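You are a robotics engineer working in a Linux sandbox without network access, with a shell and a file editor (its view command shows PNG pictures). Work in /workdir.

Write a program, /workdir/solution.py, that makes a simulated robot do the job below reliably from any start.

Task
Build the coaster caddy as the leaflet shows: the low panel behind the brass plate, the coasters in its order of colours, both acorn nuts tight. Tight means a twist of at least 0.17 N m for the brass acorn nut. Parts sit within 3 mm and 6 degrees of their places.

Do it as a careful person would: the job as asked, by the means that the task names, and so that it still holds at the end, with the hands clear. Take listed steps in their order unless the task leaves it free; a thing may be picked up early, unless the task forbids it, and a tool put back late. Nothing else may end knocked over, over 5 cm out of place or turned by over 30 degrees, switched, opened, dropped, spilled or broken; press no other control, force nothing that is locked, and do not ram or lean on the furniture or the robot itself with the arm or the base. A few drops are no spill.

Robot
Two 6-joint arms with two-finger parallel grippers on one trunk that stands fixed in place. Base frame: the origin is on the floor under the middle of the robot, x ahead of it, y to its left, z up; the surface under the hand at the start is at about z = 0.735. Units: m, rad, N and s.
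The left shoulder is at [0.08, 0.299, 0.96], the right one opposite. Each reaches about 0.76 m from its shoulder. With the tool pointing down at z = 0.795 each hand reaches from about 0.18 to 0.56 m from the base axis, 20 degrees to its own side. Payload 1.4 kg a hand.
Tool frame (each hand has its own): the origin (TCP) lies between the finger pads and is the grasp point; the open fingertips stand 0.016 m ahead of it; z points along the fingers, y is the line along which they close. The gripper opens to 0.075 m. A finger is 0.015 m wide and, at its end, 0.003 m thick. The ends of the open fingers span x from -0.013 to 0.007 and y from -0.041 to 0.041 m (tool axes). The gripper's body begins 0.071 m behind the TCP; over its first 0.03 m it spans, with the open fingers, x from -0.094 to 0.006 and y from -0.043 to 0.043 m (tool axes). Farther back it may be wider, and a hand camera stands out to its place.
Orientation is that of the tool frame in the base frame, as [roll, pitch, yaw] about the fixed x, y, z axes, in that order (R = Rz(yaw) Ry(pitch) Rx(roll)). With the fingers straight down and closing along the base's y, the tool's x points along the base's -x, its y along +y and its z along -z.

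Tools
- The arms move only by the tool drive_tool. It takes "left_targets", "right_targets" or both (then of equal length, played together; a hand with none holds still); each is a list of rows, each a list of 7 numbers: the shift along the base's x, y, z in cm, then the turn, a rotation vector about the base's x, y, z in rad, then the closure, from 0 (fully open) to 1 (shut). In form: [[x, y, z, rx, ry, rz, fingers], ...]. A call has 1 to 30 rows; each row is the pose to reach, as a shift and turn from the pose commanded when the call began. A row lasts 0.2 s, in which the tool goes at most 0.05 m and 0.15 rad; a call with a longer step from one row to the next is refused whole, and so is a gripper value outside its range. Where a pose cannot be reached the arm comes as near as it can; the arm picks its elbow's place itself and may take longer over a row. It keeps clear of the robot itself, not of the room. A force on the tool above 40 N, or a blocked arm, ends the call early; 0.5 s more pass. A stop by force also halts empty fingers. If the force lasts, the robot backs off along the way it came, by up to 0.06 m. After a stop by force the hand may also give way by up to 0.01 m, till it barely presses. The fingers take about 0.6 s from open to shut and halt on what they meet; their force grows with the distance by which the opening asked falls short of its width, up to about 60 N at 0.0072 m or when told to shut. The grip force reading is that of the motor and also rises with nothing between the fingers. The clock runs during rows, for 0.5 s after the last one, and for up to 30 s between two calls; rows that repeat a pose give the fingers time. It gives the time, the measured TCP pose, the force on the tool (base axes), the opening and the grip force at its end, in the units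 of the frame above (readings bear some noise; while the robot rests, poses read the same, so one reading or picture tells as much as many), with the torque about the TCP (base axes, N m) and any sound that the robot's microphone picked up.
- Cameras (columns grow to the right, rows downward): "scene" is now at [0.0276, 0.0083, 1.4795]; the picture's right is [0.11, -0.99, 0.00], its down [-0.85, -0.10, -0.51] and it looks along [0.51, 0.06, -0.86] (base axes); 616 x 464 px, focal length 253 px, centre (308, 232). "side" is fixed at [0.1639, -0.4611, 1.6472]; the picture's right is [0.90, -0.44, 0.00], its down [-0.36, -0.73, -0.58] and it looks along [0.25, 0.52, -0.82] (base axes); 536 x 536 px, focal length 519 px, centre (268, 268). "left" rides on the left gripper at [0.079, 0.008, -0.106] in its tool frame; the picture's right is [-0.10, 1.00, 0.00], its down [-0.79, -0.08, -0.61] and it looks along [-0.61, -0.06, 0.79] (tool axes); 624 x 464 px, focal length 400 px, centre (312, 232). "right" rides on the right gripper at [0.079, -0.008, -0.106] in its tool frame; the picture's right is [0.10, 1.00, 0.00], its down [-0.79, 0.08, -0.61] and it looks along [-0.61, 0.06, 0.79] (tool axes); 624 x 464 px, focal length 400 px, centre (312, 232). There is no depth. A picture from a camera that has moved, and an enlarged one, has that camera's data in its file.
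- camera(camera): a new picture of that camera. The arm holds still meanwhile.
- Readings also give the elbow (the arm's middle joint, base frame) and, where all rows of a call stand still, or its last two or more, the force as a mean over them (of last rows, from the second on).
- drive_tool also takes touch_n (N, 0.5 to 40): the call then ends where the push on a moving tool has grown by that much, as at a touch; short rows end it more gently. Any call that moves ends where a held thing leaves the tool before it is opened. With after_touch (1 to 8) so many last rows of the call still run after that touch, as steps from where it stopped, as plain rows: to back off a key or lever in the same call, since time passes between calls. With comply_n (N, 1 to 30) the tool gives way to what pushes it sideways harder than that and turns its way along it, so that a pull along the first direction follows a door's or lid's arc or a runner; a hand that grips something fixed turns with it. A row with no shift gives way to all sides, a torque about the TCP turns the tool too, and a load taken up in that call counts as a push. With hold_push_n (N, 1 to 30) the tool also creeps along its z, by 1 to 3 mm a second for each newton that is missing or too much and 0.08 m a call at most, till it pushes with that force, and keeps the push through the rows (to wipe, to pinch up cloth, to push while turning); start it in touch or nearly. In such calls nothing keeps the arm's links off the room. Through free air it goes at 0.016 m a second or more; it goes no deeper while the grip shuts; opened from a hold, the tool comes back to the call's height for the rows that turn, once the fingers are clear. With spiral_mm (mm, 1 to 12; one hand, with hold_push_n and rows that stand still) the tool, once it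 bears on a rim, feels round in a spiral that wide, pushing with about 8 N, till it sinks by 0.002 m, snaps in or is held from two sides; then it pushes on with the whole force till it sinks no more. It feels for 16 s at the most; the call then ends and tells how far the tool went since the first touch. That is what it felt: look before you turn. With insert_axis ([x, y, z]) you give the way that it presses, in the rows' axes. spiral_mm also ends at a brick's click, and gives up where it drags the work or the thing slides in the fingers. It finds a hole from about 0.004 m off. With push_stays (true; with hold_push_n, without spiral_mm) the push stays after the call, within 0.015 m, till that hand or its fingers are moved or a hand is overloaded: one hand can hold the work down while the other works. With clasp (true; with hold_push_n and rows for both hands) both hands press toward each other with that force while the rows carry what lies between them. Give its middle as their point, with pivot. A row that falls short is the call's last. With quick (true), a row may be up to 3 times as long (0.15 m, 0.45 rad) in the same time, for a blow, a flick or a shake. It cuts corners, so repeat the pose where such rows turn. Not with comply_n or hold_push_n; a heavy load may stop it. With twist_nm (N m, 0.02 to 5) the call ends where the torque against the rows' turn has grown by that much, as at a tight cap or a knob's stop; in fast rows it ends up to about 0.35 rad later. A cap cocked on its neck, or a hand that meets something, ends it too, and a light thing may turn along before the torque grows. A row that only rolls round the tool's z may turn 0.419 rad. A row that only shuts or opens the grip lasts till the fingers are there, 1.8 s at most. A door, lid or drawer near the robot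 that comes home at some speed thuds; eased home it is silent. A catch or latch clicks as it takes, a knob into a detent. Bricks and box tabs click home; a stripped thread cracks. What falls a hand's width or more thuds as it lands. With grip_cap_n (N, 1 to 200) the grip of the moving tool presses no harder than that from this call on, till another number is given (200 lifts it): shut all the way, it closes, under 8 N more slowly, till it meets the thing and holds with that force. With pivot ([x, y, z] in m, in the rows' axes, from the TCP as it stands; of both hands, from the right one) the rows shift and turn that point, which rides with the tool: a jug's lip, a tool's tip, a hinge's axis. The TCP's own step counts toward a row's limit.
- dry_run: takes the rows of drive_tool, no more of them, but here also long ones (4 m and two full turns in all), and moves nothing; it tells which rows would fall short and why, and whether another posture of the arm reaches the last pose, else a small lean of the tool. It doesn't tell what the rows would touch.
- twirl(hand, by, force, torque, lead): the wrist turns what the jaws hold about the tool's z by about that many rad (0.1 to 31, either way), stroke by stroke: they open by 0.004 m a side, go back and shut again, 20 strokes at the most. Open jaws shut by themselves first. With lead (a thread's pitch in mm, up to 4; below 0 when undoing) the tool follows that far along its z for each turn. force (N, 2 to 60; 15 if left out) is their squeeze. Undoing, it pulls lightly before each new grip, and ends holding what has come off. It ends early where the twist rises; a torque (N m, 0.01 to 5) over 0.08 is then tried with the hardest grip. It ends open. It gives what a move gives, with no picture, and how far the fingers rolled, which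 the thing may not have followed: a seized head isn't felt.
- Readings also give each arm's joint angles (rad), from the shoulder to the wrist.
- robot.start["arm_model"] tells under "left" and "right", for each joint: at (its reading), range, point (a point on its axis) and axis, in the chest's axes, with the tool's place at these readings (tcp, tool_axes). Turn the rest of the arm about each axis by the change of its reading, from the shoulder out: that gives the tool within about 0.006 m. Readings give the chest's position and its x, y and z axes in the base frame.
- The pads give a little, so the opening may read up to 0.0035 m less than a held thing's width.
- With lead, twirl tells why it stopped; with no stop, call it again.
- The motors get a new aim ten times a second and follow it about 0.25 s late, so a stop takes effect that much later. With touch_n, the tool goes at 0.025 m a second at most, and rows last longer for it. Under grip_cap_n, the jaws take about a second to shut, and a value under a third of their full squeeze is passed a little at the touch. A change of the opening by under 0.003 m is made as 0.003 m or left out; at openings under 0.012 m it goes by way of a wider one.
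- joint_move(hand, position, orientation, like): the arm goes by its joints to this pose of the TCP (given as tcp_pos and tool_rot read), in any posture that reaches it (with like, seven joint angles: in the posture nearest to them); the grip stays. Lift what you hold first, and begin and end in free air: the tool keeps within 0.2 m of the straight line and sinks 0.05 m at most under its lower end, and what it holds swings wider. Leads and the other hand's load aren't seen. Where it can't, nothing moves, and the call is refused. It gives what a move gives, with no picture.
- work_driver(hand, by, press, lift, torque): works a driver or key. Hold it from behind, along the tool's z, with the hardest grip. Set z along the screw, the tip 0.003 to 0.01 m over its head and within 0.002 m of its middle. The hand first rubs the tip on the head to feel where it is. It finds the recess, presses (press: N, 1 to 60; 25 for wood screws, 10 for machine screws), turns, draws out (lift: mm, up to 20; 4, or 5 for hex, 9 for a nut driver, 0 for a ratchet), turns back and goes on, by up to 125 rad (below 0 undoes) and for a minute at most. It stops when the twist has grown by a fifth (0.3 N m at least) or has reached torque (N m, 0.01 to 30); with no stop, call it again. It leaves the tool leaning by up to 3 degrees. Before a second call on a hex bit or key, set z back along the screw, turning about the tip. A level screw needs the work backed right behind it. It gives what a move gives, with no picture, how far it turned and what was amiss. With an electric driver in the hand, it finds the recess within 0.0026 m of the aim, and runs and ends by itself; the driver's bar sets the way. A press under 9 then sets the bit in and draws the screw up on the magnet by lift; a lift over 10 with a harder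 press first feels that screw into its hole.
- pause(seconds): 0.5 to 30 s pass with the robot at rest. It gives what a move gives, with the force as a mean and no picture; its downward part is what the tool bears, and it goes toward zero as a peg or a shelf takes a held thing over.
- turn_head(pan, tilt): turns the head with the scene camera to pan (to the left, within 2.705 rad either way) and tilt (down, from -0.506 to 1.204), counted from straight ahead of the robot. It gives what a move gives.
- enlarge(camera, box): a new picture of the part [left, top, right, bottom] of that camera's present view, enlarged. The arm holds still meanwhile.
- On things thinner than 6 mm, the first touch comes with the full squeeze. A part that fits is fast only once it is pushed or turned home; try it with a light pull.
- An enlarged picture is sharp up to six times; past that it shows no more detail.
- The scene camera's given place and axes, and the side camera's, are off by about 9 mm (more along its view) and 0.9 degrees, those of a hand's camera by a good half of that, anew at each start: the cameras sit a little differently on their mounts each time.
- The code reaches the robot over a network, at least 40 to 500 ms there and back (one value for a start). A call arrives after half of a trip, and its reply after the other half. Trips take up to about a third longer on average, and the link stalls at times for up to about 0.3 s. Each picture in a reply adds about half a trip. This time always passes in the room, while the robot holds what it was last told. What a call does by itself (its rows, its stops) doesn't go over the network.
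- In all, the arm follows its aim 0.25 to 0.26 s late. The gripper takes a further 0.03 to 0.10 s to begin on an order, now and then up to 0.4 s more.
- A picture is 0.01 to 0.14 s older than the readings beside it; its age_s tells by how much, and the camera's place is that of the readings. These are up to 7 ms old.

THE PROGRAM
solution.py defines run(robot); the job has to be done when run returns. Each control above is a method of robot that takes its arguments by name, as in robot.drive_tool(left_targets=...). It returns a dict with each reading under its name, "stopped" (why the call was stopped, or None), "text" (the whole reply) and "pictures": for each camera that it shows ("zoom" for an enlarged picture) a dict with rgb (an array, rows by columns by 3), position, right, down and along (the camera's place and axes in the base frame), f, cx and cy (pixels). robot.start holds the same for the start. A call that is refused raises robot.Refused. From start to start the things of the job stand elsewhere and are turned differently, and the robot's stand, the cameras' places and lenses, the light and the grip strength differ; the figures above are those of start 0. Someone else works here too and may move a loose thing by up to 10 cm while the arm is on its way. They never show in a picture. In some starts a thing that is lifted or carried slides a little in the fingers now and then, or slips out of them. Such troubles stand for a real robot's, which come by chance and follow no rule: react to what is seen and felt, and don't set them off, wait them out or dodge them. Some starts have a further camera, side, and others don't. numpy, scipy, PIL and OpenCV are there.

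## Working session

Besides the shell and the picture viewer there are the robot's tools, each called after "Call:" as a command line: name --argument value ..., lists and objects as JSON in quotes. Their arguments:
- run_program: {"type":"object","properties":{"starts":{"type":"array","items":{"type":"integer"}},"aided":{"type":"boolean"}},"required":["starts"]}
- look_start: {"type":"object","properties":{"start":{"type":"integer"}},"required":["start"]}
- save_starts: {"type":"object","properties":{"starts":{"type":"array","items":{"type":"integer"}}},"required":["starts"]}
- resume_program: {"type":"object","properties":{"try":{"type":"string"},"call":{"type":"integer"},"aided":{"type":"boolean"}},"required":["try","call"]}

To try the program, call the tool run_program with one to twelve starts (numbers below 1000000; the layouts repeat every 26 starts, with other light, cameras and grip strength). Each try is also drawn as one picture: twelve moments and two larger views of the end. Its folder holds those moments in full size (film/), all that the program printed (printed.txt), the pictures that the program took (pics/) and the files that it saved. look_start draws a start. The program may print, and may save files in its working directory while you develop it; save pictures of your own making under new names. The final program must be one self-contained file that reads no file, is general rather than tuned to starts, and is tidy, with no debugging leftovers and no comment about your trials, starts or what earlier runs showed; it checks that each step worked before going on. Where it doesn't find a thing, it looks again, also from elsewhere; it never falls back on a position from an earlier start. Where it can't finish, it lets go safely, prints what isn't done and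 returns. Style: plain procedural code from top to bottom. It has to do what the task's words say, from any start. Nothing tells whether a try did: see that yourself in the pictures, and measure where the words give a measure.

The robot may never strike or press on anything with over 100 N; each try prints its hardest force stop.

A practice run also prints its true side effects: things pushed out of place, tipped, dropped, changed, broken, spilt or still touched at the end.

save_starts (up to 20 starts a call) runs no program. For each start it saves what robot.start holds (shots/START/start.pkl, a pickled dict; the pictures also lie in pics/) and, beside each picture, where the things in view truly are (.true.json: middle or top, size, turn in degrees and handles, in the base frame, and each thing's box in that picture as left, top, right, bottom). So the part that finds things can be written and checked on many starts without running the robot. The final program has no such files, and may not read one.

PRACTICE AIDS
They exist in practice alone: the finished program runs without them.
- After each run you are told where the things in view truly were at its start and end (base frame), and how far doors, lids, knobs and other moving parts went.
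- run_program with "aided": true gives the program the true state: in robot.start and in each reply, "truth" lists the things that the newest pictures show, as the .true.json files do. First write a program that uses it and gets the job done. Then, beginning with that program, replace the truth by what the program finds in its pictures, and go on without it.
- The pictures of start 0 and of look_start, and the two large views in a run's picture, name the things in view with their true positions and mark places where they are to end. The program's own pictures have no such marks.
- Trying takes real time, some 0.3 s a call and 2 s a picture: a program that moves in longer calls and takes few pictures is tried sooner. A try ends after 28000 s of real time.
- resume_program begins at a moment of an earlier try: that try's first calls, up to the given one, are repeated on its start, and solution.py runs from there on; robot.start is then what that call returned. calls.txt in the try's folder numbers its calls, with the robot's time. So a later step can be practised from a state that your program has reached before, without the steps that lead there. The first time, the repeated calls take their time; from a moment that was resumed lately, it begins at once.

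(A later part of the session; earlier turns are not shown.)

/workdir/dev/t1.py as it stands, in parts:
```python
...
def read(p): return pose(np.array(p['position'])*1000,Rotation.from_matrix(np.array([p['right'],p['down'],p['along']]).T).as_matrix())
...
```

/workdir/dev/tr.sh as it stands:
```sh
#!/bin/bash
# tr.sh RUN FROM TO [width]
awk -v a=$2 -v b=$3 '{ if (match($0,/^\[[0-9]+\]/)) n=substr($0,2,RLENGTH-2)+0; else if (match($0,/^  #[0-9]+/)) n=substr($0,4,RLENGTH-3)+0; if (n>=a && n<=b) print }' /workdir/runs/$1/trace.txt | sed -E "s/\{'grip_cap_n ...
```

Call:
run_program --starts '[53,58,62,80,81,82,83,84,85,86,87,88]'

```text
start 53: the program ran to its end; ended at 1542 s after 663 calls; force stops 0; side effects: none; picture: runs/017_start53/film.png
truly, at the start (base frame, m): walnut caddy end middle [0.48, -0.113, 0.806], turned 90.0 degrees; walnut caddy end middle [0.48, -0.183, 0.806], turned 90.0 degrees; tall leather panel middle [0.405, 0.302, 0.776], turned -90.0 degrees; low leather panel middle [0.35, 0.302, 0.762], turned -90.0 degrees; small burgundy coaster middle [0.49, 0.281, 0.789], turned -90.0 degrees; small green coaster middle [0.49, 0.392, 0.789], turned -90.0 degrees; small black coaster middle [0.49, 0.207, 0.789], turned -90.0 degrees; small black coaster middle [0.49, 0.318, 0.789], turned -90.0 degrees; small green coaster middle [0.49, 0.244, 0.789], turned -90.0 degrees; small burgundy coaster middle [0.49, 0.355, 0.789], turned -90.0 degrees; caddy handle middle [0.36, -0.153, 0.76], turned -90.0 degrees; brass acorn nut middle [0.439, -0.239, 0.754], turned 111.0 degrees; brass acorn nut middle [0.5, -0.253, 0.754], turned -90.0 degrees; brass letter h type middle [0.52, 0.478, 0.754], turned 0.0 degrees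; brass letter y type middle [0.52, 0.538, 0.754], turned 87.0 degrees; brass star type middle [0.52, 0.597, 0.754], turned -86.0 degrees
truly, at the end (base frame, m): walnut caddy end middle [0.453, 0.151, 0.816], turned -91.0 degrees; walnut caddy end middle [0.453, -0.036, 0.816], turned 90.0 degrees; tall leather panel middle [0.503, 0.057, 0.786], turned -90.0 degrees; low leather panel middle [0.403, 0.059, 0.772], turned -90.0 degrees; small burgundy coaster middle [0.454, -0.008, 0.799], turned -90.0 degrees; small green coaster middle [0.454, 0.096, 0.799], turned -90.0 degrees; small black coaster middle [0.453, 0.044, 0.799], turned -90.0 degrees; small black coaster middle [0.453, 0.07, 0.799], turned -90.0 degrees; small green coaster middle [0.455, 0.018, 0.799], turned -90.0 degrees; small burgundy coaster middle [0.453, 0.122, 0.799], turned -90.0 degrees; caddy handle middle [0.454, 0.057, 0.885], turned -90.0 degrees; brass acorn nut middle [0.452, -0.036, 0.901], turned 84.0 degrees; brass acorn nut middle [0.453, 0.151, 0.901], turned 24.0 degrees; brass letter h type middle [0.52, 0.478, 0.754], turned 0.0 degrees; brass letter y type middle [0.52, 0.538, 0.754], turned 87.0 degrees; brass star type middle [0.52, 0.597, 0.754], turned -86.0 degrees
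The caddy is built and both nuts are tight.

start 58: the program ran to its end; ended at 1749 s after 745 calls; force stops 0; side effects: none; picture: runs/017_start58/film.png
truly, at the start (base frame, m): walnut caddy end middle [0.53, -0.213, 0.806], turned 90.0 degrees; walnut caddy end middle [0.53, -0.283, 0.806], turned 90.0 degrees; tall leather panel middle [0.455, 0.202, 0.776], turned -90.0 degrees; low leather panel middle [0.4, 0.202, 0.762], turned -90.0 degrees; small burgundy coaster middle [0.54, 0.181, 0.789], turned -90.0 degrees; small green coaster middle [0.54, 0.292, 0.789], turned -90.0 degrees; small black coaster middle [0.54, 0.107, 0.789], turned -90.0 degrees; small black coaster middle [0.54, 0.218, 0.789], turned -90.0 degrees; small green coaster middle [0.54, 0.144, 0.789], turned -90.0 degrees; small burgundy coaster middle [0.54, 0.255, 0.789], turned -90.0 degrees; caddy handle middle [0.41, -0.253, 0.76], turned -90.0 degrees; brass acorn nut middle [0.485, -0.353, 0.754], turned -90.0 degrees; brass acorn nut middle [0.532, -0.343, 0.754], turned 95.0 degrees; caddy base middle [0.5, -0.043, 0.822], turned -90.0 degrees; caddy project board middle [0.5, -0.043, 0.752], turned -90.0 degrees; brass letter y type middle [0.57, 0.438, 0.754], turned 87.0 degrees
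truly, at the end (base frame, m): walnut caddy end middle [0.505, 0.05, 0.816], turned -91.0 degrees; walnut caddy end middle [0.502, -0.137, 0.816], turned 89.0 degrees; tall leather panel middle [0.554, -0.045, 0.786], turned -91.0 degrees; low leather panel middle [0.453, -0.043, 0.772], turned -91.0 degrees; small burgundy coaster middle [0.504, -0.108, 0.799], turned -91.0 degrees; small green coaster middle [0.507, -0.004, 0.799], turned -91.0 degrees; small black coaster middle [0.504, -0.056, 0.799], turned -91.0 degrees; small black coaster middle [0.506, -0.03, 0.799], turned -91.0 degrees; small green coaster middle [0.504, -0.082, 0.799], turned -91.0 degrees; small burgundy coaster middle [0.506, 0.022, 0.799], turned -91.0 degrees; caddy handle middle [0.504, -0.043, 0.885], turned -91.0 degrees; brass acorn nut middle [0.505, 0.05, 0.901], turned -25.0 degrees; brass acorn nut middle [0.502, -0.136, 0.901], turned 65.0 degrees; brass letter y type middle [0.57, 0.438, 0.754], turned 87.0 degrees; brass letter h type middle [0.57, 0.378, 0.754], turned 0.0 degrees; brass star type middle [0.57, 0.497, 0.754], turned -86.0 degrees
The caddy is built and both nuts are tight.

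start 62: the program ran to its end; ended at 1571 s after 657 calls; force stops 0; side effects: none; picture: runs/017_start62/film.png
truly, at the start (base frame, m): walnut caddy end middle [0.53, -0.213, 0.806], turned 90.0 degrees; walnut caddy end middle [0.53, -0.283, 0.806], turned 90.0 degrees; tall leather panel middle [0.455, 0.202, 0.776], turned -90.0 degrees; low leather panel middle [0.4, 0.202, 0.762], turned -90.0 degrees; small burgundy coaster middle [0.54, 0.181, 0.789], turned -90.0 degrees; small green coaster middle [0.54, 0.292, 0.789], turned -90.0 degrees; small black coaster middle [0.54, 0.107, 0.789], turned -90.0 degrees; small black coaster middle [0.54, 0.218, 0.789], turned -90.0 degrees; small green coaster middle [0.54, 0.144, 0.789], turned -90.0 degrees; small burgundy coaster middle [0.54, 0.255, 0.789], turned -90.0 degrees; caddy handle middle [0.41, -0.253, 0.76], turned -90.0 degrees; brass acorn nut middle [0.485, -0.353, 0.754], turned -90.0 degrees; brass acorn nut middle [0.55, -0.353, 0.754], turned -90.0 degrees; brass letter y type middle [0.57, 0.438, 0.754], turned 87.0 degrees; brass star type middle [0.57, 0.497, 0.754], turned -86.0 degrees; brass letter h type middle [0.57, 0.378, 0.754], turned 0.0 degrees
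truly, at the end (base frame, m): walnut caddy end middle [0.504, 0.05, 0.816], turned -90.0 degrees; walnut caddy end middle [0.502, -0.138, 0.816], turned 90.0 degrees; tall leather panel middle [0.553, -0.044, 0.786], turned -90.0 degrees; low leather panel middle [0.452, -0.044, 0.772], turned -91.0 degrees; small burgundy coaster middle [0.505, -0.108, 0.799], turned -90.0 degrees; small green coaster middle [0.504, -0.004, 0.799], turned -90.0 degrees; small black coaster middle [0.502, -0.057, 0.799], turned -90.0 degrees; small black coaster middle [0.505, -0.03, 0.799], turned -90.0 degrees; small green coaster middle [0.504, -0.083, 0.799], turned -90.0 degrees; small burgundy coaster middle [0.505, 0.021, 0.799], turned -90.0 degrees; caddy handle middle [0.503, -0.044, 0.885], turned -91.0 degrees; brass acorn nut middle [0.502, -0.137, 0.901], turned -117.0 degrees; brass acorn nut middle [0.503, 0.05, 0.901], turned -36.0 degrees; brass letter y type middle [0.57, 0.438, 0.754], turned 87.0 degrees; brass letter h type middle [0.57, 0.378, 0.754], turned 0.0 degrees; brass star type middle [0.57, 0.497, 0.754], turned -86.0 degrees
The caddy is built and both nuts are tight.

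start 80: the program ran to its end; ended at 1580 s after 667 calls; force stops 0; side effects: none; picture: runs/017_start80/film.png
truly, at the start (base frame, m): walnut caddy end middle [0.53, -0.213, 0.806], turned 90.0 degrees; walnut caddy end middle [0.53, -0.283, 0.806], turned 90.0 degrees; tall leather panel middle [0.455, 0.202, 0.776], turned -90.0 degrees; low leather panel middle [0.4, 0.202, 0.762], turned -90.0 degrees; small burgundy coaster middle [0.54, 0.181, 0.789], turned -90.0 degrees; small green coaster middle [0.54, 0.292, 0.789], turned -90.0 degrees; small black coaster middle [0.54, 0.107, 0.789], turned -90.0 degrees; small black coaster middle [0.54, 0.218, 0.789], turned -90.0 degrees; small green coaster middle [0.54, 0.144, 0.789], turned -90.0 degrees; small burgundy coaster middle [0.54, 0.255, 0.789], turned -90.0 degrees; caddy handle middle [0.41, -0.253, 0.76], turned -90.0 degrees; brass acorn nut middle [0.473, -0.358, 0.754], turned 165.0 degrees; brass acorn nut middle [0.55, -0.353, 0.754], turned -90.0 degrees; brass letter y type middle [0.57, 0.438, 0.754], turned 87.0 degrees; brass star type middle [0.57, 0.497, 0.754], turned -86.0 degrees; brass letter h type middle [0.57, 0.378, 0.754], turned 0.0 degrees
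truly, at the end (base frame, m): walnut caddy end middle [0.504, 0.05, 0.816], turned -90.0 degrees; walnut caddy end middle [0.502, -0.137, 0.816], turned 89.0 degrees; tall leather panel middle [0.553, -0.045, 0.786], turned -91.0 degrees; low leather panel middle [0.453, -0.043, 0.772], turned -91.0 degrees; small burgundy coaster middle [0.503, -0.109, 0.799], turned -91.0 degrees; small green coaster middle [0.505, -0.005, 0.799], turned -91.0 degrees; small black coaster middle [0.504, -0.057, 0.799], turned -91.0 degrees; small black coaster middle [0.505, -0.031, 0.799], turned -91.0 degrees; small green coaster middle [0.503, -0.083, 0.799], turned -91.0 degrees; small burgundy coaster middle [0.505, 0.022, 0.799], turned -91.0 degrees; caddy handle middle [0.503, -0.043, 0.885], turned -91.0 degrees; brass acorn nut middle [0.502, -0.137, 0.901], turned -125.0 degrees; brass acorn nut middle [0.504, 0.05, 0.901], turned -38.0 degrees; brass letter y type middle [0.57, 0.438, 0.754], turned 87.0 degrees; brass letter h type middle [0.57, 0.378, 0.754], turned 0.0 degrees; brass star type middle [0.57, 0.497, 0.754], turned -86.0 degrees
The caddy is built and both nuts are tight.

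start 81: the program ran to its end; ended at 1480 s after 682 calls; force stops 0; side effects: none; picture: runs/017_start81/film.png
truly, at the start (base frame, m): walnut caddy end middle [0.53, -0.213, 0.806], turned 90.0 degrees; walnut caddy end middle [0.53, -0.283, 0.806], turned 90.0 degrees; tall leather panel middle [0.455, 0.202, 0.776], turned -90.0 degrees; low leather panel middle [0.4, 0.202, 0.762], turned -90.0 degrees; small burgundy coaster middle [0.54, 0.181, 0.789], turned -90.0 degrees; small green coaster middle [0.54, 0.292, 0.789], turned -90.0 degrees; small black coaster middle [0.54, 0.107, 0.789], turned -90.0 degrees; small black coaster middle [0.54, 0.218, 0.789], turned -90.0 degrees; small green coaster middle [0.54, 0.144, 0.789], turned -90.0 degrees; small burgundy coaster middle [0.54, 0.255, 0.789], turned -90.0 degrees; caddy handle middle [0.41, -0.253, 0.76], turned -90.0 degrees; brass acorn nut middle [0.485, -0.353, 0.754], turned -90.0 degrees; brass acorn nut middle [0.55, -0.353, 0.754], turned -90.0 degrees; caddy base middle [0.5, -0.043, 0.822], turned -90.0 degrees; caddy project board middle [0.5, -0.043, 0.752], turned -90.0 degrees; brass letter y type middle [0.57, 0.438, 0.754], turned 87.0 degrees
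truly, at the end (base frame, m): walnut caddy end middle [0.508, 0.048, 0.816], turned -90.0 degrees; walnut caddy end middle [0.506, -0.139, 0.816], turned 89.0 degrees; tall leather panel middle [0.557, -0.046, 0.786], turned -91.0 degrees; low leather panel middle [0.456, -0.046, 0.772], turned -91.0 degrees; small burgundy coaster middle [0.507, -0.11, 0.799], turned -91.0 degrees; small green coaster middle [0.51, -0.006, 0.799], turned -91.0 degrees; small black coaster middle [0.509, -0.058, 0.799], turned -91.0 degrees; small black coaster middle [0.509, -0.032, 0.799], turned -91.0 degrees; small green coaster middle [0.508, -0.084, 0.799], turned -91.0 degrees; small burgundy coaster middle [0.509, 0.02, 0.799], turned -91.0 degrees; caddy handle middle [0.507, -0.045, 0.885], turned -91.0 degrees; brass acorn nut middle [0.505, -0.139, 0.901], turned -116.0 degrees; brass acorn nut middle [0.508, 0.048, 0.901], turned -37.0 degrees; brass letter y type middle [0.57, 0.438, 0.754], turned 87.0 degrees; brass letter h type middle [0.57, 0.378, 0.754], turned 0.0 degrees; brass star type middle [0.57, 0.497, 0.754], turned -86.0 degrees
The caddy is built and both nuts are tight.

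start 82: the program ran to its end; ended at 1805 s after 705 calls; force stops 0; side effects: none; picture: runs/017_start82/film.png
truly, at the start (base frame, m): walnut caddy end middle [0.53, -0.263, 0.806], turned 90.0 degrees; walnut caddy end middle [0.53, -0.333, 0.806], turned 90.0 degrees; tall leather panel middle [0.455, 0.152, 0.776], turned -90.0 degrees; low leather panel middle [0.4, 0.152, 0.762], turned -90.0 degrees; small burgundy coaster middle [0.54, 0.131, 0.789], turned -90.0 degrees; small green coaster middle [0.54, 0.242, 0.789], turned -90.0 degrees; small black coaster middle [0.54, 0.057, 0.789], turned -90.0 degrees; small black coaster middle [0.54, 0.168, 0.789], turned -90.0 degrees; small green coaster middle [0.54, 0.094, 0.789], turned -90.0 degrees; small burgundy coaster middle [0.54, 0.205, 0.789], turned -90.0 degrees; caddy handle middle [0.41, -0.303, 0.76], turned -90.0 degrees; brass acorn nut middle [0.485, -0.403, 0.754], turned -90.0 degrees; brass acorn nut middle [0.55, -0.403, 0.754], turned -90.0 degrees; brass star type middle [0.57, 0.447, 0.754], turned -86.0 degrees; brass letter y type middle [0.57, 0.388, 0.754], turned 87.0 degrees; brass letter s type middle [0.57, 0.507, 0.754], turned 2.0 degrees
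truly, at the end (base frame, m): walnut caddy end middle [0.509, -0.001, 0.816], turned -92.0 degrees; walnut caddy end middle [0.505, -0.189, 0.816], turned 89.0 degrees; tall leather panel middle [0.557, -0.097, 0.786], turned -91.0 degrees; low leather panel middle [0.457, -0.096, 0.772], turned -91.0 degrees; small burgundy coaster middle [0.506, -0.16, 0.799], turned -91.0 degrees; small green coaster middle [0.51, -0.056, 0.799], turned -91.0 degrees; small black coaster middle [0.507, -0.108, 0.799], turned -91.0 degrees; small black coaster middle [0.507, -0.082, 0.799], turned -91.0 degrees; small green coaster middle [0.506, -0.134, 0.799], turned -91.0 degrees; small burgundy coaster middle [0.509, -0.03, 0.799], turned -91.0 degrees; caddy handle middle [0.507, -0.096, 0.885], turned -91.0 degrees; brass acorn nut middle [0.504, -0.188, 0.901], turned -117.0 degrees; brass acorn nut middle [0.508, -0.002, 0.901], turned -60.0 degrees; brass star type middle [0.57, 0.447, 0.754], turned -86.0 degrees; brass letter y type middle [0.57, 0.388, 0.754], turned 87.0 degrees; brass letter s type middle [0.57, 0.507, 0.754], turned 2.0 degrees
The caddy is built and both nuts are tight.

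start 83: the program ran to its end; ended at 1503 s after 668 calls; force stops 0; side effects: none; picture: runs/017_start83/film.png
truly, at the start (base frame, m): walnut caddy end middle [0.53, -0.213, 0.806], turned 90.0 degrees; walnut caddy end middle [0.53, -0.283, 0.806], turned 90.0 degrees; tall leather panel middle [0.455, 0.202, 0.776], turned -90.0 degrees; low leather panel middle [0.4, 0.202, 0.762], turned -90.0 degrees; small burgundy coaster middle [0.54, 0.181, 0.789], turned -90.0 degrees; small green coaster middle [0.54, 0.292, 0.789], turned -90.0 degrees; small black coaster middle [0.54, 0.107, 0.789], turned -90.0 degrees; small black coaster middle [0.54, 0.218, 0.789], turned -90.0 degrees; small green coaster middle [0.54, 0.144, 0.789], turned -90.0 degrees; small burgundy coaster middle [0.54, 0.255, 0.789], turned -90.0 degrees; caddy handle middle [0.41, -0.253, 0.76], turned -90.0 degrees; brass acorn nut middle [0.485, -0.353, 0.754], turned -90.0 degrees; brass acorn nut middle [0.55, -0.353, 0.754], turned -90.0 degrees; caddy base middle [0.5, -0.043, 0.822], turned -90.0 degrees; caddy project board middle [0.5, -0.043, 0.752], turned -90.0 degrees; brass letter y type middle [0.57, 0.438, 0.754], turned 87.0 degrees
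truly, at the end (base frame, m): walnut caddy end middle [0.507, 0.05, 0.816], turned -91.0 degrees; walnut caddy end middle [0.504, -0.137, 0.816], turned 89.0 degrees; tall leather panel middle [0.556, -0.045, 0.786], turned -91.0 degrees; low leather panel middle [0.455, -0.043, 0.772], turned -91.0 degrees; small burgundy coaster middle [0.507, -0.108, 0.799], turned -91.0 degrees; small green coaster middle [0.508, -0.004, 0.799], turned -91.0 degrees; small black coaster middle [0.507, -0.056, 0.799], turned -91.0 degrees; small black coaster middle [0.507, -0.03, 0.799], turned -91.0 degrees; small green coaster middle [0.507, -0.082, 0.799], turned -91.0 degrees; small burgundy coaster middle [0.509, 0.022, 0.799], turned -91.0 degrees; caddy handle middle [0.505, -0.043, 0.885], turned -91.0 degrees; brass acorn nut middle [0.503, -0.137, 0.901], turned -118.0 degrees; brass acorn nut middle [0.506, 0.05, 0.901], turned -38.0 degrees; brass letter y type middle [0.57, 0.438, 0.754], turned 87.0 degrees; brass letter h type middle [0.57, 0.378, 0.754], turned 0.0 degrees; brass star type middle [0.57, 0.497, 0.754], turned -86.0 degrees
The caddy is built and both nuts are tight.

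start 84: the program ran to its end; ended at 1492 s after 681 calls; force stops 0; side effects: none; picture: runs/017_start84/film.png
truly, at the start (base frame, m): walnut caddy end middle [0.53, -0.213, 0.806], turned 90.0 degrees; walnut caddy end middle [0.53, -0.283, 0.806], turned 90.0 degrees; tall leather panel middle [0.455, 0.202, 0.776], turned -90.0 degrees; low leather panel middle [0.4, 0.202, 0.762], turned -90.0 degrees; small burgundy coaster middle [0.54, 0.181, 0.789], turned -90.0 degrees; small green coaster middle [0.54, 0.292, 0.789], turned -90.0 degrees; small black coaster middle [0.54, 0.107, 0.789], turned -90.0 degrees; small black coaster middle [0.54, 0.218, 0.789], turned -90.0 degrees; small green coaster middle [0.54, 0.144, 0.789], turned -90.0 degrees; small burgundy coaster middle [0.54, 0.255, 0.789], turned -90.0 degrees; caddy handle middle [0.41, -0.253, 0.76], turned -90.0 degrees; brass acorn nut middle [0.485, -0.353, 0.754], turned -90.0 degrees; brass acorn nut middle [0.532, -0.343, 0.754], turned 95.0 degrees; caddy base middle [0.5, -0.043, 0.822], turned -90.0 degrees; caddy project board middle [0.5, -0.043, 0.752], turned -90.0 degrees; brass letter y type middle [0.57, 0.438, 0.754], turned 87.0 degrees
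truly, at the end (base frame, m): walnut caddy end middle [0.504, 0.049, 0.816], turned -90.0 degrees; walnut caddy end middle [0.504, -0.138, 0.816], turned 90.0 degrees; tall leather panel middle [0.554, -0.045, 0.786], turned -90.0 degrees; low leather panel middle [0.454, -0.044, 0.772], turned -90.0 degrees; small burgundy coaster middle [0.505, -0.109, 0.799], turned -90.0 degrees; small green coaster middle [0.505, -0.005, 0.799], turned -90.0 degrees; small black coaster middle [0.506, -0.057, 0.799], turned -89.0 degrees; small black coaster middle [0.505, -0.031, 0.799], turned -90.0 degrees; small green coaster middle [0.505, -0.083, 0.799], turned -90.0 degrees; small burgundy coaster middle [0.506, 0.021, 0.799], turned -89.0 degrees; caddy handle middle [0.504, -0.044, 0.885], turned -90.0 degrees; brass acorn nut middle [0.504, -0.137, 0.901], turned -115.0 degrees; brass acorn nut middle [0.503, 0.049, 0.901], turned 146.0 degrees; brass letter y type middle [0.57, 0.438, 0.754], turned 87.0 degrees; brass letter h type middle [0.57, 0.378, 0.754], turned 0.0 degrees; brass star type middle [0.57, 0.497, 0.754], turned -86.0 degrees
The caddy is built and both nuts are tight.

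start 85: the program ran to its end; ended at 1726 s after 673 calls; force stops 0; side effects: none; picture: runs/017_start85/film.png
truly, at the start (base frame, m): walnut caddy end middle [0.53, -0.213, 0.806], turned 90.0 degrees; walnut caddy end middle [0.53, -0.283, 0.806], turned 90.0 degrees; tall leather panel middle [0.455, 0.202, 0.776], turned -90.0 degrees; low leather panel middle [0.4, 0.202, 0.762], turned -90.0 degrees; small burgundy coaster middle [0.54, 0.181, 0.789], turned -90.0 degrees; small green coaster middle [0.54, 0.292, 0.789], turned -90.0 degrees; small black coaster middle [0.54, 0.107, 0.789], turned -90.0 degrees; small black coaster middle [0.54, 0.218, 0.789], turned -90.0 degrees; small green coaster middle [0.54, 0.144, 0.789], turned -90.0 degrees; small burgundy coaster middle [0.54, 0.255, 0.789], turned -90.0 degrees; caddy handle middle [0.41, -0.253, 0.76], turned -90.0 degrees; brass acorn nut middle [0.493, -0.366, 0.754], turned 74.0 degrees; brass acorn nut middle [0.55, -0.353, 0.754], turned -90.0 degrees; brass letter y type middle [0.57, 0.438, 0.754], turned 87.0 degrees; brass star type middle [0.57, 0.497, 0.754], turned -86.0 degrees; brass letter h type middle [0.57, 0.378, 0.754], turned 0.0 degrees
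truly, at the end (base frame, m): walnut caddy end middle [0.509, 0.048, 0.816], turned -93.0 degrees; walnut caddy end middle [0.5, -0.139, 0.816], turned 87.0 degrees; tall leather panel middle [0.555, -0.048, 0.786], turned -93.0 degrees; low leather panel middle [0.453, -0.044, 0.772], turned -93.0 degrees; small burgundy coaster middle [0.502, -0.11, 0.799], turned -93.0 degrees; small green coaster middle [0.509, -0.006, 0.799], turned -93.0 degrees; small black coaster middle [0.505, -0.058, 0.799], turned -93.0 degrees; small black coaster middle [0.507, -0.033, 0.799], turned -93.0 degrees; small green coaster middle [0.504, -0.084, 0.799], turned -93.0 degrees; small burgundy coaster middle [0.507, 0.019, 0.799], turned -93.0 degrees; caddy handle middle [0.504, -0.046, 0.885], turned -93.0 degrees; brass acorn nut middle [0.508, 0.048, 0.901], turned 145.0 degrees; brass acorn nut middle [0.5, -0.139, 0.901], turned -42.0 degrees; brass letter y type middle [0.57, 0.438, 0.754], turned 87.0 degrees; brass letter h type middle [0.57, 0.378, 0.754], turned 0.0 degrees; brass star type middle [0.57, 0.497, 0.754], turned -86.0 degrees
The caddy is built and both nuts are tight.

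start 86: the program ran to its end; ended at 449 s after 245 calls; force stops 0; side effects: none; picture: runs/017_start86/film.png
truly, at the start (base frame, m): walnut caddy end middle [0.53, -0.213, 0.806], turned 90.0 degrees; walnut caddy end middle [0.53, -0.283, 0.806], turned 90.0 degrees; tall leather panel middle [0.455, 0.202, 0.776], turned -90.0 degrees; low leather panel middle [0.4, 0.202, 0.762], turned -90.0 degrees; small burgundy coaster middle [0.54, 0.181, 0.789], turned -90.0 degrees; small green coaster middle [0.54, 0.292, 0.789], turned -90.0 degrees; small black coaster middle [0.54, 0.107, 0.789], turned -90.0 degrees; small black coaster middle [0.54, 0.218, 0.789], turned -90.0 degrees; small green coaster middle [0.54, 0.144, 0.789], turned -90.0 degrees; small burgundy coaster middle [0.54, 0.255, 0.789], turned -90.0 degrees; caddy handle middle [0.41, -0.253, 0.76], turned -90.0 degrees; brass acorn nut middle [0.485, -0.353, 0.754], turned -90.0 degrees; brass acorn nut middle [0.55, -0.353, 0.754], turned -90.0 degrees; brass letter y type middle [0.57, 0.438, 0.754], turned 87.0 degrees; brass star type middle [0.57, 0.497, 0.754], turned -86.0 degrees; brass letter h type middle [0.57, 0.378, 0.754], turned 0.0 degrees
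truly, at the end (base frame, m): walnut caddy end middle [0.523, -0.031, 0.776], turned 168.0 degrees; walnut caddy end middle [0.496, -0.125, 0.816], turned 99.0 degrees; tall leather panel middle [0.455, 0.202, 0.776], turned -90.0 degrees; low leather panel middle [0.4, 0.202, 0.762], turned -90.0 degrees; small burgundy coaster middle [0.54, 0.181, 0.789], turned -90.0 degrees; small green coaster middle [0.54, 0.292, 0.789], turned -90.0 degrees; small black coaster middle [0.54, 0.107, 0.789], turned -90.0 degrees; small black coaster middle [0.54, 0.218, 0.789], turned -90.0 degrees; small green coaster middle [0.54, 0.144, 0.789], turned -90.0 degrees; small burgundy coaster middle [0.54, 0.255, 0.789], turned -90.0 degrees; caddy handle middle [0.41, -0.253, 0.76], turned -90.0 degrees; brass acorn nut middle [0.485, -0.353, 0.754], turned -90.0 degrees; brass acorn nut middle [0.55, -0.353, 0.754], turned -90.0 degrees; brass letter y type middle [0.57, 0.438, 0.754], turned 87.0 degrees; brass letter h type middle [0.57, 0.378, 0.754], turned 0.0 degrees; brass star type middle [0.57, 0.497, 0.754], turned -86.0 degrees
Stopped: the left end could neither be fitted nor put down.
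Not done: left end, tall panel, low panel, first black coaster, second black coaster, first green coaster, second green coaster, first burgundy coaster, second burgundy coaster, handle, right nut, left nut

start 87: the program ran to its end; ended at 1826 s after 685 calls; force stops 0; side effects: none; picture: runs/017_start87/film.png
truly, at the start (base frame, m): walnut caddy end middle [0.48, -0.113, 0.806], turned 90.0 degrees; walnut caddy end middle [0.48, -0.183, 0.806], turned 90.0 degrees; tall leather panel middle [0.405, 0.302, 0.776], turned -90.0 degrees; low leather panel middle [0.35, 0.302, 0.762], turned -90.0 degrees; small burgundy coaster middle [0.49, 0.281, 0.789], turned -90.0 degrees; small green coaster middle [0.49, 0.392, 0.789], turned -90.0 degrees; small black coaster middle [0.49, 0.207, 0.789], turned -90.0 degrees; small black coaster middle [0.49, 0.318, 0.789], turned -90.0 degrees; small green coaster middle [0.49, 0.244, 0.789], turned -90.0 degrees; small burgundy coaster middle [0.49, 0.355, 0.789], turned -90.0 degrees; caddy handle middle [0.36, -0.153, 0.76], turned -90.0 degrees; brass acorn nut middle [0.446, -0.247, 0.754], turned -47.0 degrees; brass acorn nut middle [0.5, -0.253, 0.754], turned -90.0 degrees; caddy base middle [0.45, 0.057, 0.822], turned -90.0 degrees; caddy project board middle [0.45, 0.057, 0.752], turned -90.0 degrees; brass letter h type middle [0.52, 0.478, 0.754], turned 0.0 degrees
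truly, at the end (base frame, m): walnut caddy end middle [0.454, 0.151, 0.816], turned -91.0 degrees; walnut caddy end middle [0.452, -0.036, 0.816], turned 89.0 degrees; tall leather panel middle [0.503, 0.057, 0.786], turned -90.0 degrees; low leather panel middle [0.402, 0.058, 0.772], turned -90.0 degrees; small burgundy coaster middle [0.454, -0.008, 0.799], turned -90.0 degrees; small green coaster middle [0.454, 0.096, 0.799], turned -90.0 degrees; small black coaster middle [0.453, 0.044, 0.799], turned -91.0 degrees; small black coaster middle [0.454, 0.07, 0.799], turned -90.0 degrees; small green coaster middle [0.453, 0.018, 0.799], turned -90.0 degrees; small burgundy coaster middle [0.454, 0.122, 0.799], turned -90.0 degrees; caddy handle middle [0.453, 0.057, 0.885], turned -91.0 degrees; brass acorn nut middle [0.453, 0.15, 0.901], turned 38.0 degrees; brass acorn nut middle [0.452, -0.036, 0.901], turned -117.0 degrees; brass letter h type middle [0.52, 0.478, 0.754], turned 0.0 degrees; brass letter y type middle [0.52, 0.538, 0.754], turned 87.0 degrees; brass star type middle [0.52, 0.597, 0.754], turned -86.0 degrees
The caddy is built and both nuts are tight.

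start 88: the program ran to its end; ended at 1448 s after 673 calls; force stops 0; side effects: none; picture: runs/017_start88/film.png
truly, at the start (base frame, m): walnut caddy end middle [0.53, -0.213, 0.806], turned 90.0 degrees; walnut caddy end middle [0.53, -0.283, 0.806], turned 90.0 degrees; tall leather panel middle [0.455, 0.202, 0.776], turned -90.0 degrees; low leather panel middle [0.4, 0.202, 0.762], turned -90.0 degrees; small burgundy coaster middle [0.54, 0.181, 0.789], turned -90.0 degrees; small green coaster middle [0.54, 0.292, 0.789], turned -90.0 degrees; small black coaster middle [0.54, 0.107, 0.789], turned -90.0 degrees; small black coaster middle [0.54, 0.218, 0.789], turned -90.0 degrees; small green coaster middle [0.54, 0.144, 0.789], turned -90.0 degrees; small burgundy coaster middle [0.54, 0.255, 0.789], turned -90.0 degrees; caddy handle middle [0.41, -0.253, 0.76], turned -90.0 degrees; brass acorn nut middle [0.485, -0.353, 0.754], turned -90.0 degrees; brass acorn nut middle [0.55, -0.353, 0.754], turned -90.0 degrees; brass letter y type middle [0.57, 0.438, 0.754], turned 87.0 degrees; brass star type middle [0.57, 0.497, 0.754], turned -86.0 degrees; brass letter h type middle [0.57, 0.378, 0.754], turned 0.0 degrees
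truly, at the end (base frame, m): walnut caddy end middle [0.504, 0.051, 0.816], turned -90.0 degrees; walnut caddy end middle [0.503, -0.136, 0.816], turned 90.0 degrees; tall leather panel middle [0.553, -0.044, 0.786], turned -90.0 degrees; low leather panel middle [0.452, -0.042, 0.772], turned -90.0 degrees; small burgundy coaster middle [0.504, -0.108, 0.799], turned -90.0 degrees; small green coaster middle [0.505, -0.004, 0.799], turned -90.0 degrees; small black coaster middle [0.504, -0.056, 0.799], turned -90.0 degrees; small black coaster middle [0.504, -0.03, 0.799], turned -90.0 degrees; small green coaster middle [0.503, -0.081, 0.799], turned -90.0 degrees; small burgundy coaster middle [0.504, 0.022, 0.799], turned -90.0 degrees; caddy handle middle [0.503, -0.043, 0.885], turned -90.0 degrees; brass acorn nut middle [0.503, 0.051, 0.901], turned -119.0 degrees; brass acorn nut middle [0.502, -0.136, 0.901], turned -76.0 degrees; brass letter y type middle [0.57, 0.438, 0.754], turned 87.0 degrees; brass letter h type middle [0.57, 0.378, 0.754], turned 0.0 degrees; brass star type middle [0.57, 0.497, 0.754], turned -86.0 degrees
The caddy is built and both nuts are tight.
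```

```bash
cd /workdir/dev; grep -nE "PLAN|TAKE|INSERT|ENTER|STEP|SLIDE|SNAP|PUT_ASIDE|WATCH|failed|LOOK_FOR" ../runs/017_start86/trace.txt | cut -c1-150
```

```text
19:[33] LOOK_FOR right nut False [   0.    0. -100.    0.    0.    0.] None
21:[34] LOOK_FOR right nut True [  49.9  -309.98   -0.      0.     -0.      0.14] None
23:[35] LOOK_FOR left nut False [   0.    0. -100.    0.    0.    0.] None
25:[36] LOOK_FOR left nut True [ -15.25 -309.97    0.      0.     -0.      0.04] None
26:[36] PLAN right end r at [  0.   0. 105.] yaw -0 pitch 40 goal [ -0. -93.  10.] -0 cost 0.55 room 7.9 drop 0
40:[47] LOOK_FOR right end True [  29.02 -240.05    0.      0.01   -0.01   -0.52] None
41:[47] PLAN right end r at [  0.   0. 105.] yaw -0 pitch 50 goal [  0. -93.  10.] -0 cost 0.61 room 7.8 drop 0
51:[54] TAKE right end True
62:[65] ENTER True
68:[70] STEP True
84:[83] INSERT right end True [-0.28 -0.62  0.12 -0.17 -0.07  0.14]
86:[83] PLAN left end r at [  0.   0. 105.] yaw -0 pitch 30 goal [-108.   20.    0.] 90 cost 0.44 room 8.0 drop 0
97:[91] TAKE left end True
111:[100] PLAN left end l at [  0.   0. 105.] yaw 180 pitch 50 goal [ 0. 93. 10.] 180 cost 0.72 room 8.0 drop 0
122:[108] TAKE left end True
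133:[119] ENTER True
148:[131] SNAP left grip [-0.37 -0.13 -1.06 -0.04  9.09  0.09]
157:[137] SNAP left grip [-1.08  0.03 -1.56  0.03 15.34 -0.02]
166:[143] SNAP left grip [-1.77  0.08 -1.73 -0.01 21.09 -0.03]
173:[148] STEP True
196:[169] SLIDE_IN failed
200:[171] INSERT left end False [ -0.79   4.35 184.41   0.74   1.54  -1.02]
211:[182] ENTER True
233:[200] SNAP left grip [-2.15  0.09 -6.83  0.05 26.24 -0.1 ]
242:[206] SNAP left grip [-2.74 -0.08 -7.29  0.03 29.98  0.01]
251:[212] SNAP left grip [-3.72 -0.13 -7.55 -0.01 34.65  0.12]
285:[238] STEP False
289:[240] INSERT left end False [ -7.05   6.16 182.47   2.17   2.05  -0.73]
291:[241] PUT_ASIDE False
292:[241] PUT_ASIDE False
```

View /workdir/runs/017_start86/film.png

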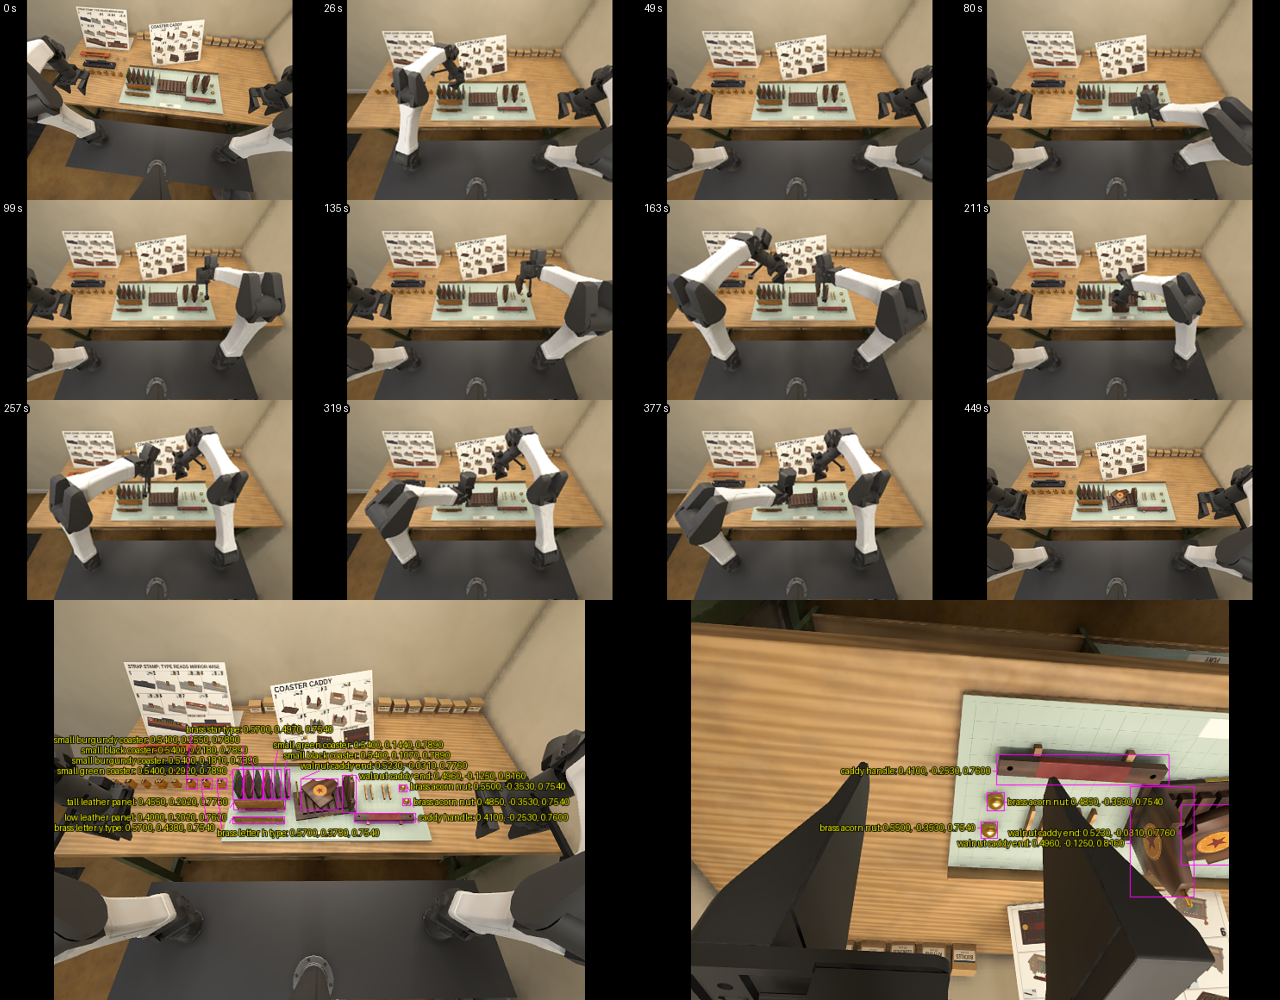

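```bash
cd /workdir/dev; ./tr.sh 017_start86 108 172 260 | sed -E "s/look board:[0-9/.]+ base:[0-9/.]+ left end:/look /; s/ Mz[-0-9.]+//; s/t[0-9.]+ //" | cut -c1-170
```

```text
 #108 l10 F[0.7, 0.4, -1.8] gap 15.7 51.2 
[108] -> err [3.89 -1.38 1.28 0.27 0.54 -0.4 ]
[108] TAKE left end True
 #109 l24 F[-0.4, -0.1, -1.0] gap 15.7 50.9 
 #110 r24 F[-2.4, -0.6, -0.6] gap 74.8 0.0 
[113] look 138/0.65 rel [2.16 -0.68 183.73 -0.92 -0.26 -0.53] base [-0. -0.22 -0.15] grip [0.53 -0.19 -0.52 -0.07 0.43 -0.11]
 #114 l5 F[0.7, -0.4, -0.8] gap 15.7 51.2 
[114] -> rel [0.55 -0.67 154.54 -0.35 -0.27 0.06]
[117] look 137/0.66 rel [0.77 -0.81 154.14 -0.31 -0.45 0.06] base [-0.01 -0.61 -0.2 ] grip [0.56 -0.19 -0.38 -0.02 0.6 -0.11]
 #118 l3 F[0.4, -0.9, 0.0] gap 15.7 50.8 
[118] -> rel [0.95 -0.74 148.89 -0.23 -0.4 0.03]
 #119 l4 F[0.4, -0.6, -1.0] gap 15.7 51.4 
[119] -> rel [-0.11 0.47 141.76 0.16 0.33 0. ]
[119] ENTER True
 #120 l3 F[-0.6, 0.6, -2.2] gap 15.7 51.3 
[120] -> rel [-0.14 0.55 137.37 0.15 0.33 -0.04]
 #121 l7 F[-3.0, 1.5, 7.4] gap 15.7 50.6 
[121] -> rel [-7.45 -0.56 131.74 0.13 1.91 0.54]
 #122 l5 F[-0.8, 0.9, -1.2] gap 15.7 50.7 
[122] -> rel [-4.76 0.66 143.15 0.08 0.91 0.41]
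[125] look 142/0.70 rel [0.92 0.39 144.02 -0. -2.35 0.12] base [-0.13 -0.59 0.02] grip [0.35 -0.11 -1.04 -0.02 3.88 0.01]
 #126 l4 F[0.8, -2.2, -0.4] gap 15.7 50.6 
[126] -> rel [0.78 0.62 135.47 0.26 -0.18 -0.08]
 #127 l6 F[-1.4, 1.1, 5.5] gap 15.7 51.1 
[127] -> rel [-8.49 0.1 131.83 -0.02 1.92 -0.2 ]
 #128 l5 F[2.2, -0.4, -0.9] gap 15.7 50.8 
[128] -> rel [-2.72 -0.39 140.72 -0.19 0.67 0.02]
[131] look 142/0.27 rel [-1.26 -1.01 141.88 -0.3 -0.41 0.4 ] base [-1.18 -0.53 -0.39] grip [-0.62 -0.03 -1.76 -0.02 4.94 0.1 ]
[131] SNAP left grip [-0.37 -0.13 -1.06 -0.04 9.09 0.09]
[131] look 139/0.67 rel [5.91 -0.89 141.56 -0.3 -4.59 0.65] base [-1.56 -0.54 -0.6 ] grip [-0.33 -0.17 -1.13 -0.04 9.13 0.11]
 #132 l3 F[1.5, -0.7, 0.7] gap 15.7 50.3 
[132] -> rel [5.6 -0.94 134.5 -0.55 -1.45 0.35]
 #133 l6 F[-2.1, 0.2, 6.7] gap 15.7 50.8 
[133] -> rel [-7.12 -1.01 131.8 -0.27 1.82 0.77]
 #134 l5 F[2.2, -2.0, -2.2] gap 15.7 51.1 
[134] -> rel [-4.68 -0.13 141.74 0.36 0.85 0.09]
[137] look 141/0.28 rel [-0.93 -0.42 141.9 0.41 -1.15 0.2 ] base [-1.74 -0.51 -0.76] grip [-0.61 0.09 -1.21 0.04 11.09 0.06]
[137] SNAP left grip [-1.08 0.03 -1.56 0.03 15.34 -0.02]
[137] look 141/0.66 rel [6.95 -0.4 142.74 0.45 -5.48 0.32] base [-1.82 -0.51 -0.8 ] grip [-1.1 0.03 -1.56 0.01 15.4 -0.02]
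 #138 l4 F[-0.5, -1.0, 1.5] gap 15.7 51.4 
[138] -> rel [4.37 -1.57 134.39 -0.38 -0.71 -0.17]
 #139 l6 F[-3.6, 1.6, 4.8] gap 15.7 50.4 
[139] -> rel [-5.12 -1.35 132.05 -0.02 1.46 0.67]
 #140 l4 F[0.5, 0.6, -2.1] gap 15.7 50.6 
[140] -> rel [-2.1 -0.12 141.43 0.06 0.57 0.39]
[143] look 129/0.31 rel [1.01 -0.14 142.41 0.04 -1.01 0.43] base [-1.92 -0.49 -0.9 ] grip [-1.99 0.07 -2.1 0.03 16.95 0.03]
[143] SNAP left grip [-1.77 0.08 -1.73 -0.01 21.09 -0.03]
[143] look 127/0.67 rel [9.51 -0.35 142.34 0.07 -5.13 0.97] base [-1.48 -0.55 -1.32] grip [-1.71 0.11 -1.87 -0.03 21.06 -0.05]
 #144 l3 F[-1.3, 1.5, -0.1] gap 15.7 51.1 
[144] -> rel [6.75 -1.68 134.14 -0.89 -1.34 -0.06]
 #145 l6 F[-1.6, 0.8, 0.6] gap 15.7 51.0 
[145] -> rel [3.57 -2.45 120.6 -0.5 -0.19 0.53]
[148] look 112/0.69 rel [5.87 -1.96 120.15 -0.53 -0.81 0.31] base [-1.27 -0.21 -1.21] grip [-1.18 0.05 -2.51 0.03 21.66 -0.01]
[148] STEP True
 #149 l3 {'grip_cap_n': 10} F[0.6, -0.2, -0.4] gap 15.9 11.8 
[149] -> rel [1.15 -1.34 111.15 0.02 0.58 0.56]
 #150 l7 {'grip_cap_n': 10} F[-2.8, 1.3, 5.0] gap 16.2 9.1 
[150] -> rel [-14.56 2.18 99.98 1.47 4.13 1.45]
 #151 l3 F[0.4, 1.2, -3.2] gap 15.9 7.5 
[151] -> rel [0.6 -0.98 104.04 -0.22 0.23 0.06]
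[154] look 112/0.71 rel [1.01 1.18 106.13 -0.29 0.1 -1.35] base [-1.21 2.34 0.35] grip [-2.11 -0.01 -5.38 -0.07 21.84 -0.02]
 #155 l6 {'grip_cap_n': 10} F[0.5, 1.5, 0.5] gap 15.9 6.9 
[155] -> rel [0.83 0.78 85.27 0.3 0.4 0.06]
 #156 l2 F[1.1, 0.6, -3.9] gap 15.9 7.2 
[156] -> rel [3.46 0.62 90.4 0.12 -0.16 -0.37]
[159] look 113/0.76 rel [-0.28 1.23 90.43 0.23 1.21 -0.88] base [-1.97 2.78 0.88] grip [-1.87 -0.01 -5.75 -0.03 20.49 -0.1 ]
 #160 l3 {'grip_cap_n': 10} F[1.9, 0.6, 1.1] gap 15.9 7.2 
[160] -> rel [-0.27 1.18 86.21 0.37 1.25 0.37]
 #161 l2 F[-0.8, 1.9, -1.9] gap 15.9 6.9 
[161] -> rel [3.1 1.26 91.65 0.21 0.19 -0.07]
[164] look 116/0.74 rel [0.01 1.18 91.68 0.17 1.16 -0.55] base [-2.88 3.09 1.33] grip [-1.85 0.02 -6.15 0.01 19.51 -0.07]
 #165 l4 {'grip_cap_n': 10} F[1.7, 1.1, 0.8] gap 15.9 7.2 
[165] -> rel [-0.16 0.7 87.49 0.59 1.21 0.44]
 #166 l2 F[1.8, -0.5, -2.0] gap 15.9 6.9 
[166] -> rel [4.54 -0.39 92.43 0.16 0.16 0.18]
[169] look 116/0.79 rel [-0.19 0.84 91.74 0.25 1.38 -0.64] base [-4.38 3.8 2.1 ] grip [-1.37 -0.03 -6.13 0.05 18.26 -0.13]
[169] SLIDE_IN failed
 #170 l3 F[2.8, -0.8, -1.4] gap 15.7 51.1 
 #171 l8 F[-0.5, 0.0, -1.0] gap 15.7 51.1 
[171] -> rel [-0.79 4.35 184.41 0.74 1.54 -1.02]
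[171] INSERT left end False [-0.79 4.35 184.41 0.74 1.54 -1.02]
 #172 l3 F[1.2, -1.0, -1.6] gap 15.7 50.8 
```

```bash
cd /workdir/dev; cat > a2.py <<'E'
import re,glob,sys
for fn in sorted(glob.glob(f'../runs/{sys.argv[1]}_start*/trace.txt')):
    L=open(fn).read().split('\n'); cur=None; seq=None
    for l in L:
        m=re.search(r'TAKE (.*) True',l)
        if m: cur=m.group(1)
        if 'ENTER True' in l and (cur.endswith('end') or cur=='handle'): seq=[]
        elif seq is not None:
            z0=134 if cur.endswith('end') else 9
            m=re.search(r'(->|look).* rel \[(.*?)\]',l)
            if m:
                v=[float(x) for x in m.group(2).split()]
                g=re.search(r'grip \[(.*?)\]',l)
                if m.group(1)=='look': seq.append('L%.0f(g%.0f)'%(v[2]-z0,float(g.group(1).split()[4])))
                elif abs(v[2]-z0-3)<2.4 and not (seq and seq[-1][0]=='['): seq.append('[%.1f,%.1f]'%(v[0],v[1]))
                else: seq.append('%.0f'%(v[2]-z0))
            if 'STEP' in l:
                print(fn.split('/')[2][-2:],cur[0],' '.join(seq)[:170],l.split()[-1][0]); seq=None
E
python3 a2.py 017 | sort -k2,2 -s
```

```text
53 h [-0.3,-0.5] -10 L-9(g1) T
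58 h [0.3,0.5] -6 L-5(g4) [0.2,1.0] L3(g4) [0.2,0.4] -4 [-0.7,0.8] L4(g4) [0.1,0.6] -3 6 L6(g6) [0.4,-2.1] -6 L-5(g9) [0.2,0.1] L2(g10) [0.0,0.8] -6 L-5(g13) [0.1,0.2] L4(g14) T
62 h [-0.4,-0.2] -10 L-9(g-0) T
80 h [0.6,-0.1] -10 L-10(g1) T
81 h [0.8,-1.2] -10 L-9(g1) T
82 h [0.6,0.3] -5 L-4(g-0) [0.1,0.8] L1(g0) [-0.1,0.3] -4 6 L6(g-0) [-0.5,0.7] -9 L-9(g-0) T
83 h [-0.2,-0.0] -9 L-9(g0) T
84 h [0.1,-0.0] -9 L-9(g-0) T
85 h [-0.9,0.3] -10 L-9(g1) T
87 h [0.3,-0.0] -10 L-9(g-0) T
88 h [-0.4,0.0] -10 L-9(g-0) T
53 l [0.3,0.7] -11 L-11(g0) T
58 l [0.3,-0.6] -10 L-14(g0) L-14(g0) T
62 l 6 -13 L-12(g0) T
80 l [0.2,-0.5] -12 L-12(g0) T
81 l [-0.0,-0.2] -2 9 L9(g3) [1.2,0.7] -11 L-11(g3) T
82 l [0.4,-0.6] -2 8 L8(g3) [1.2,-0.7] -11 L-11(g3) T
83 l [-0.2,-0.1] -8 L-8(g2) T
84 l [0.2,0.1] -3 6 L7(g4) [0.8,0.5] -12 L-11(g4) T
85 l [-0.8,-0.3] -11 L-12(g0) T
86 l [-0.1,0.6] -2 9 L10(g4) [0.8,0.6] -2 7 L8(g5) L8(g9) 0 -2 8 L8(g11) L9(g15) 0 -2 7 L8(g17) L8(g21) 0 -13 L-14(g22) T
86 l [-0.1,-0.4] -2 7 L8(g21) [0.5,-0.8] -2 7 L7(g23) [0.5,0.1] -2 6 L7(g23) L6(g26) [-0.3,0.5] -2 [-1.3,-0.3] L5(g27) L6(g30) [-0.9,-0.1] -3 [-3.7,-0.5] L6(g31) L7(g35) [-2.1 F
87 l [0.2,-0.0] -12 L-12(g0) T
88 l [0.2,-1.0] -11 L-12(g0) T
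53 r [-0.2,0.1] -2 7 L8(g3) [-1.4,0.7] -12 L-13(g3) T
58 r [-0.1,-0.3] -3 6 L6(g5) [-1.2,1.3] -10 L-10(g5) T
62 r [0.2,-0.7] -11 L-10(g4) T
80 r [-0.4,-0.1] -11 L-11(g0) T
81 r [-1.2,-0.3] -14 L-14(g0) T
82 r [0.1,-0.1] -2 9 L10(g4) [-1.4,0.7] -12 L-12(g4) T
83 r [-1.2,0.7] -11 L-11(g0) T
84 r [-0.4,-0.6] -3 9 L9(g3) [-1.3,1.2] -3 7 L8(g5) [-1.5,0.9] -11 L-11(g5) T
85 r [0.2,-0.6] -3 7 L9(g3) L8(g7) [-1.4,0.8] -13 L-13(g7) T
86 r [-0.6,0.1] -11 L-11(g0) T
87 r [-0.7,-0.5] -9 L-8(g3) T
88 r [-0.9,0.6] -12 L-11(g0) T
```

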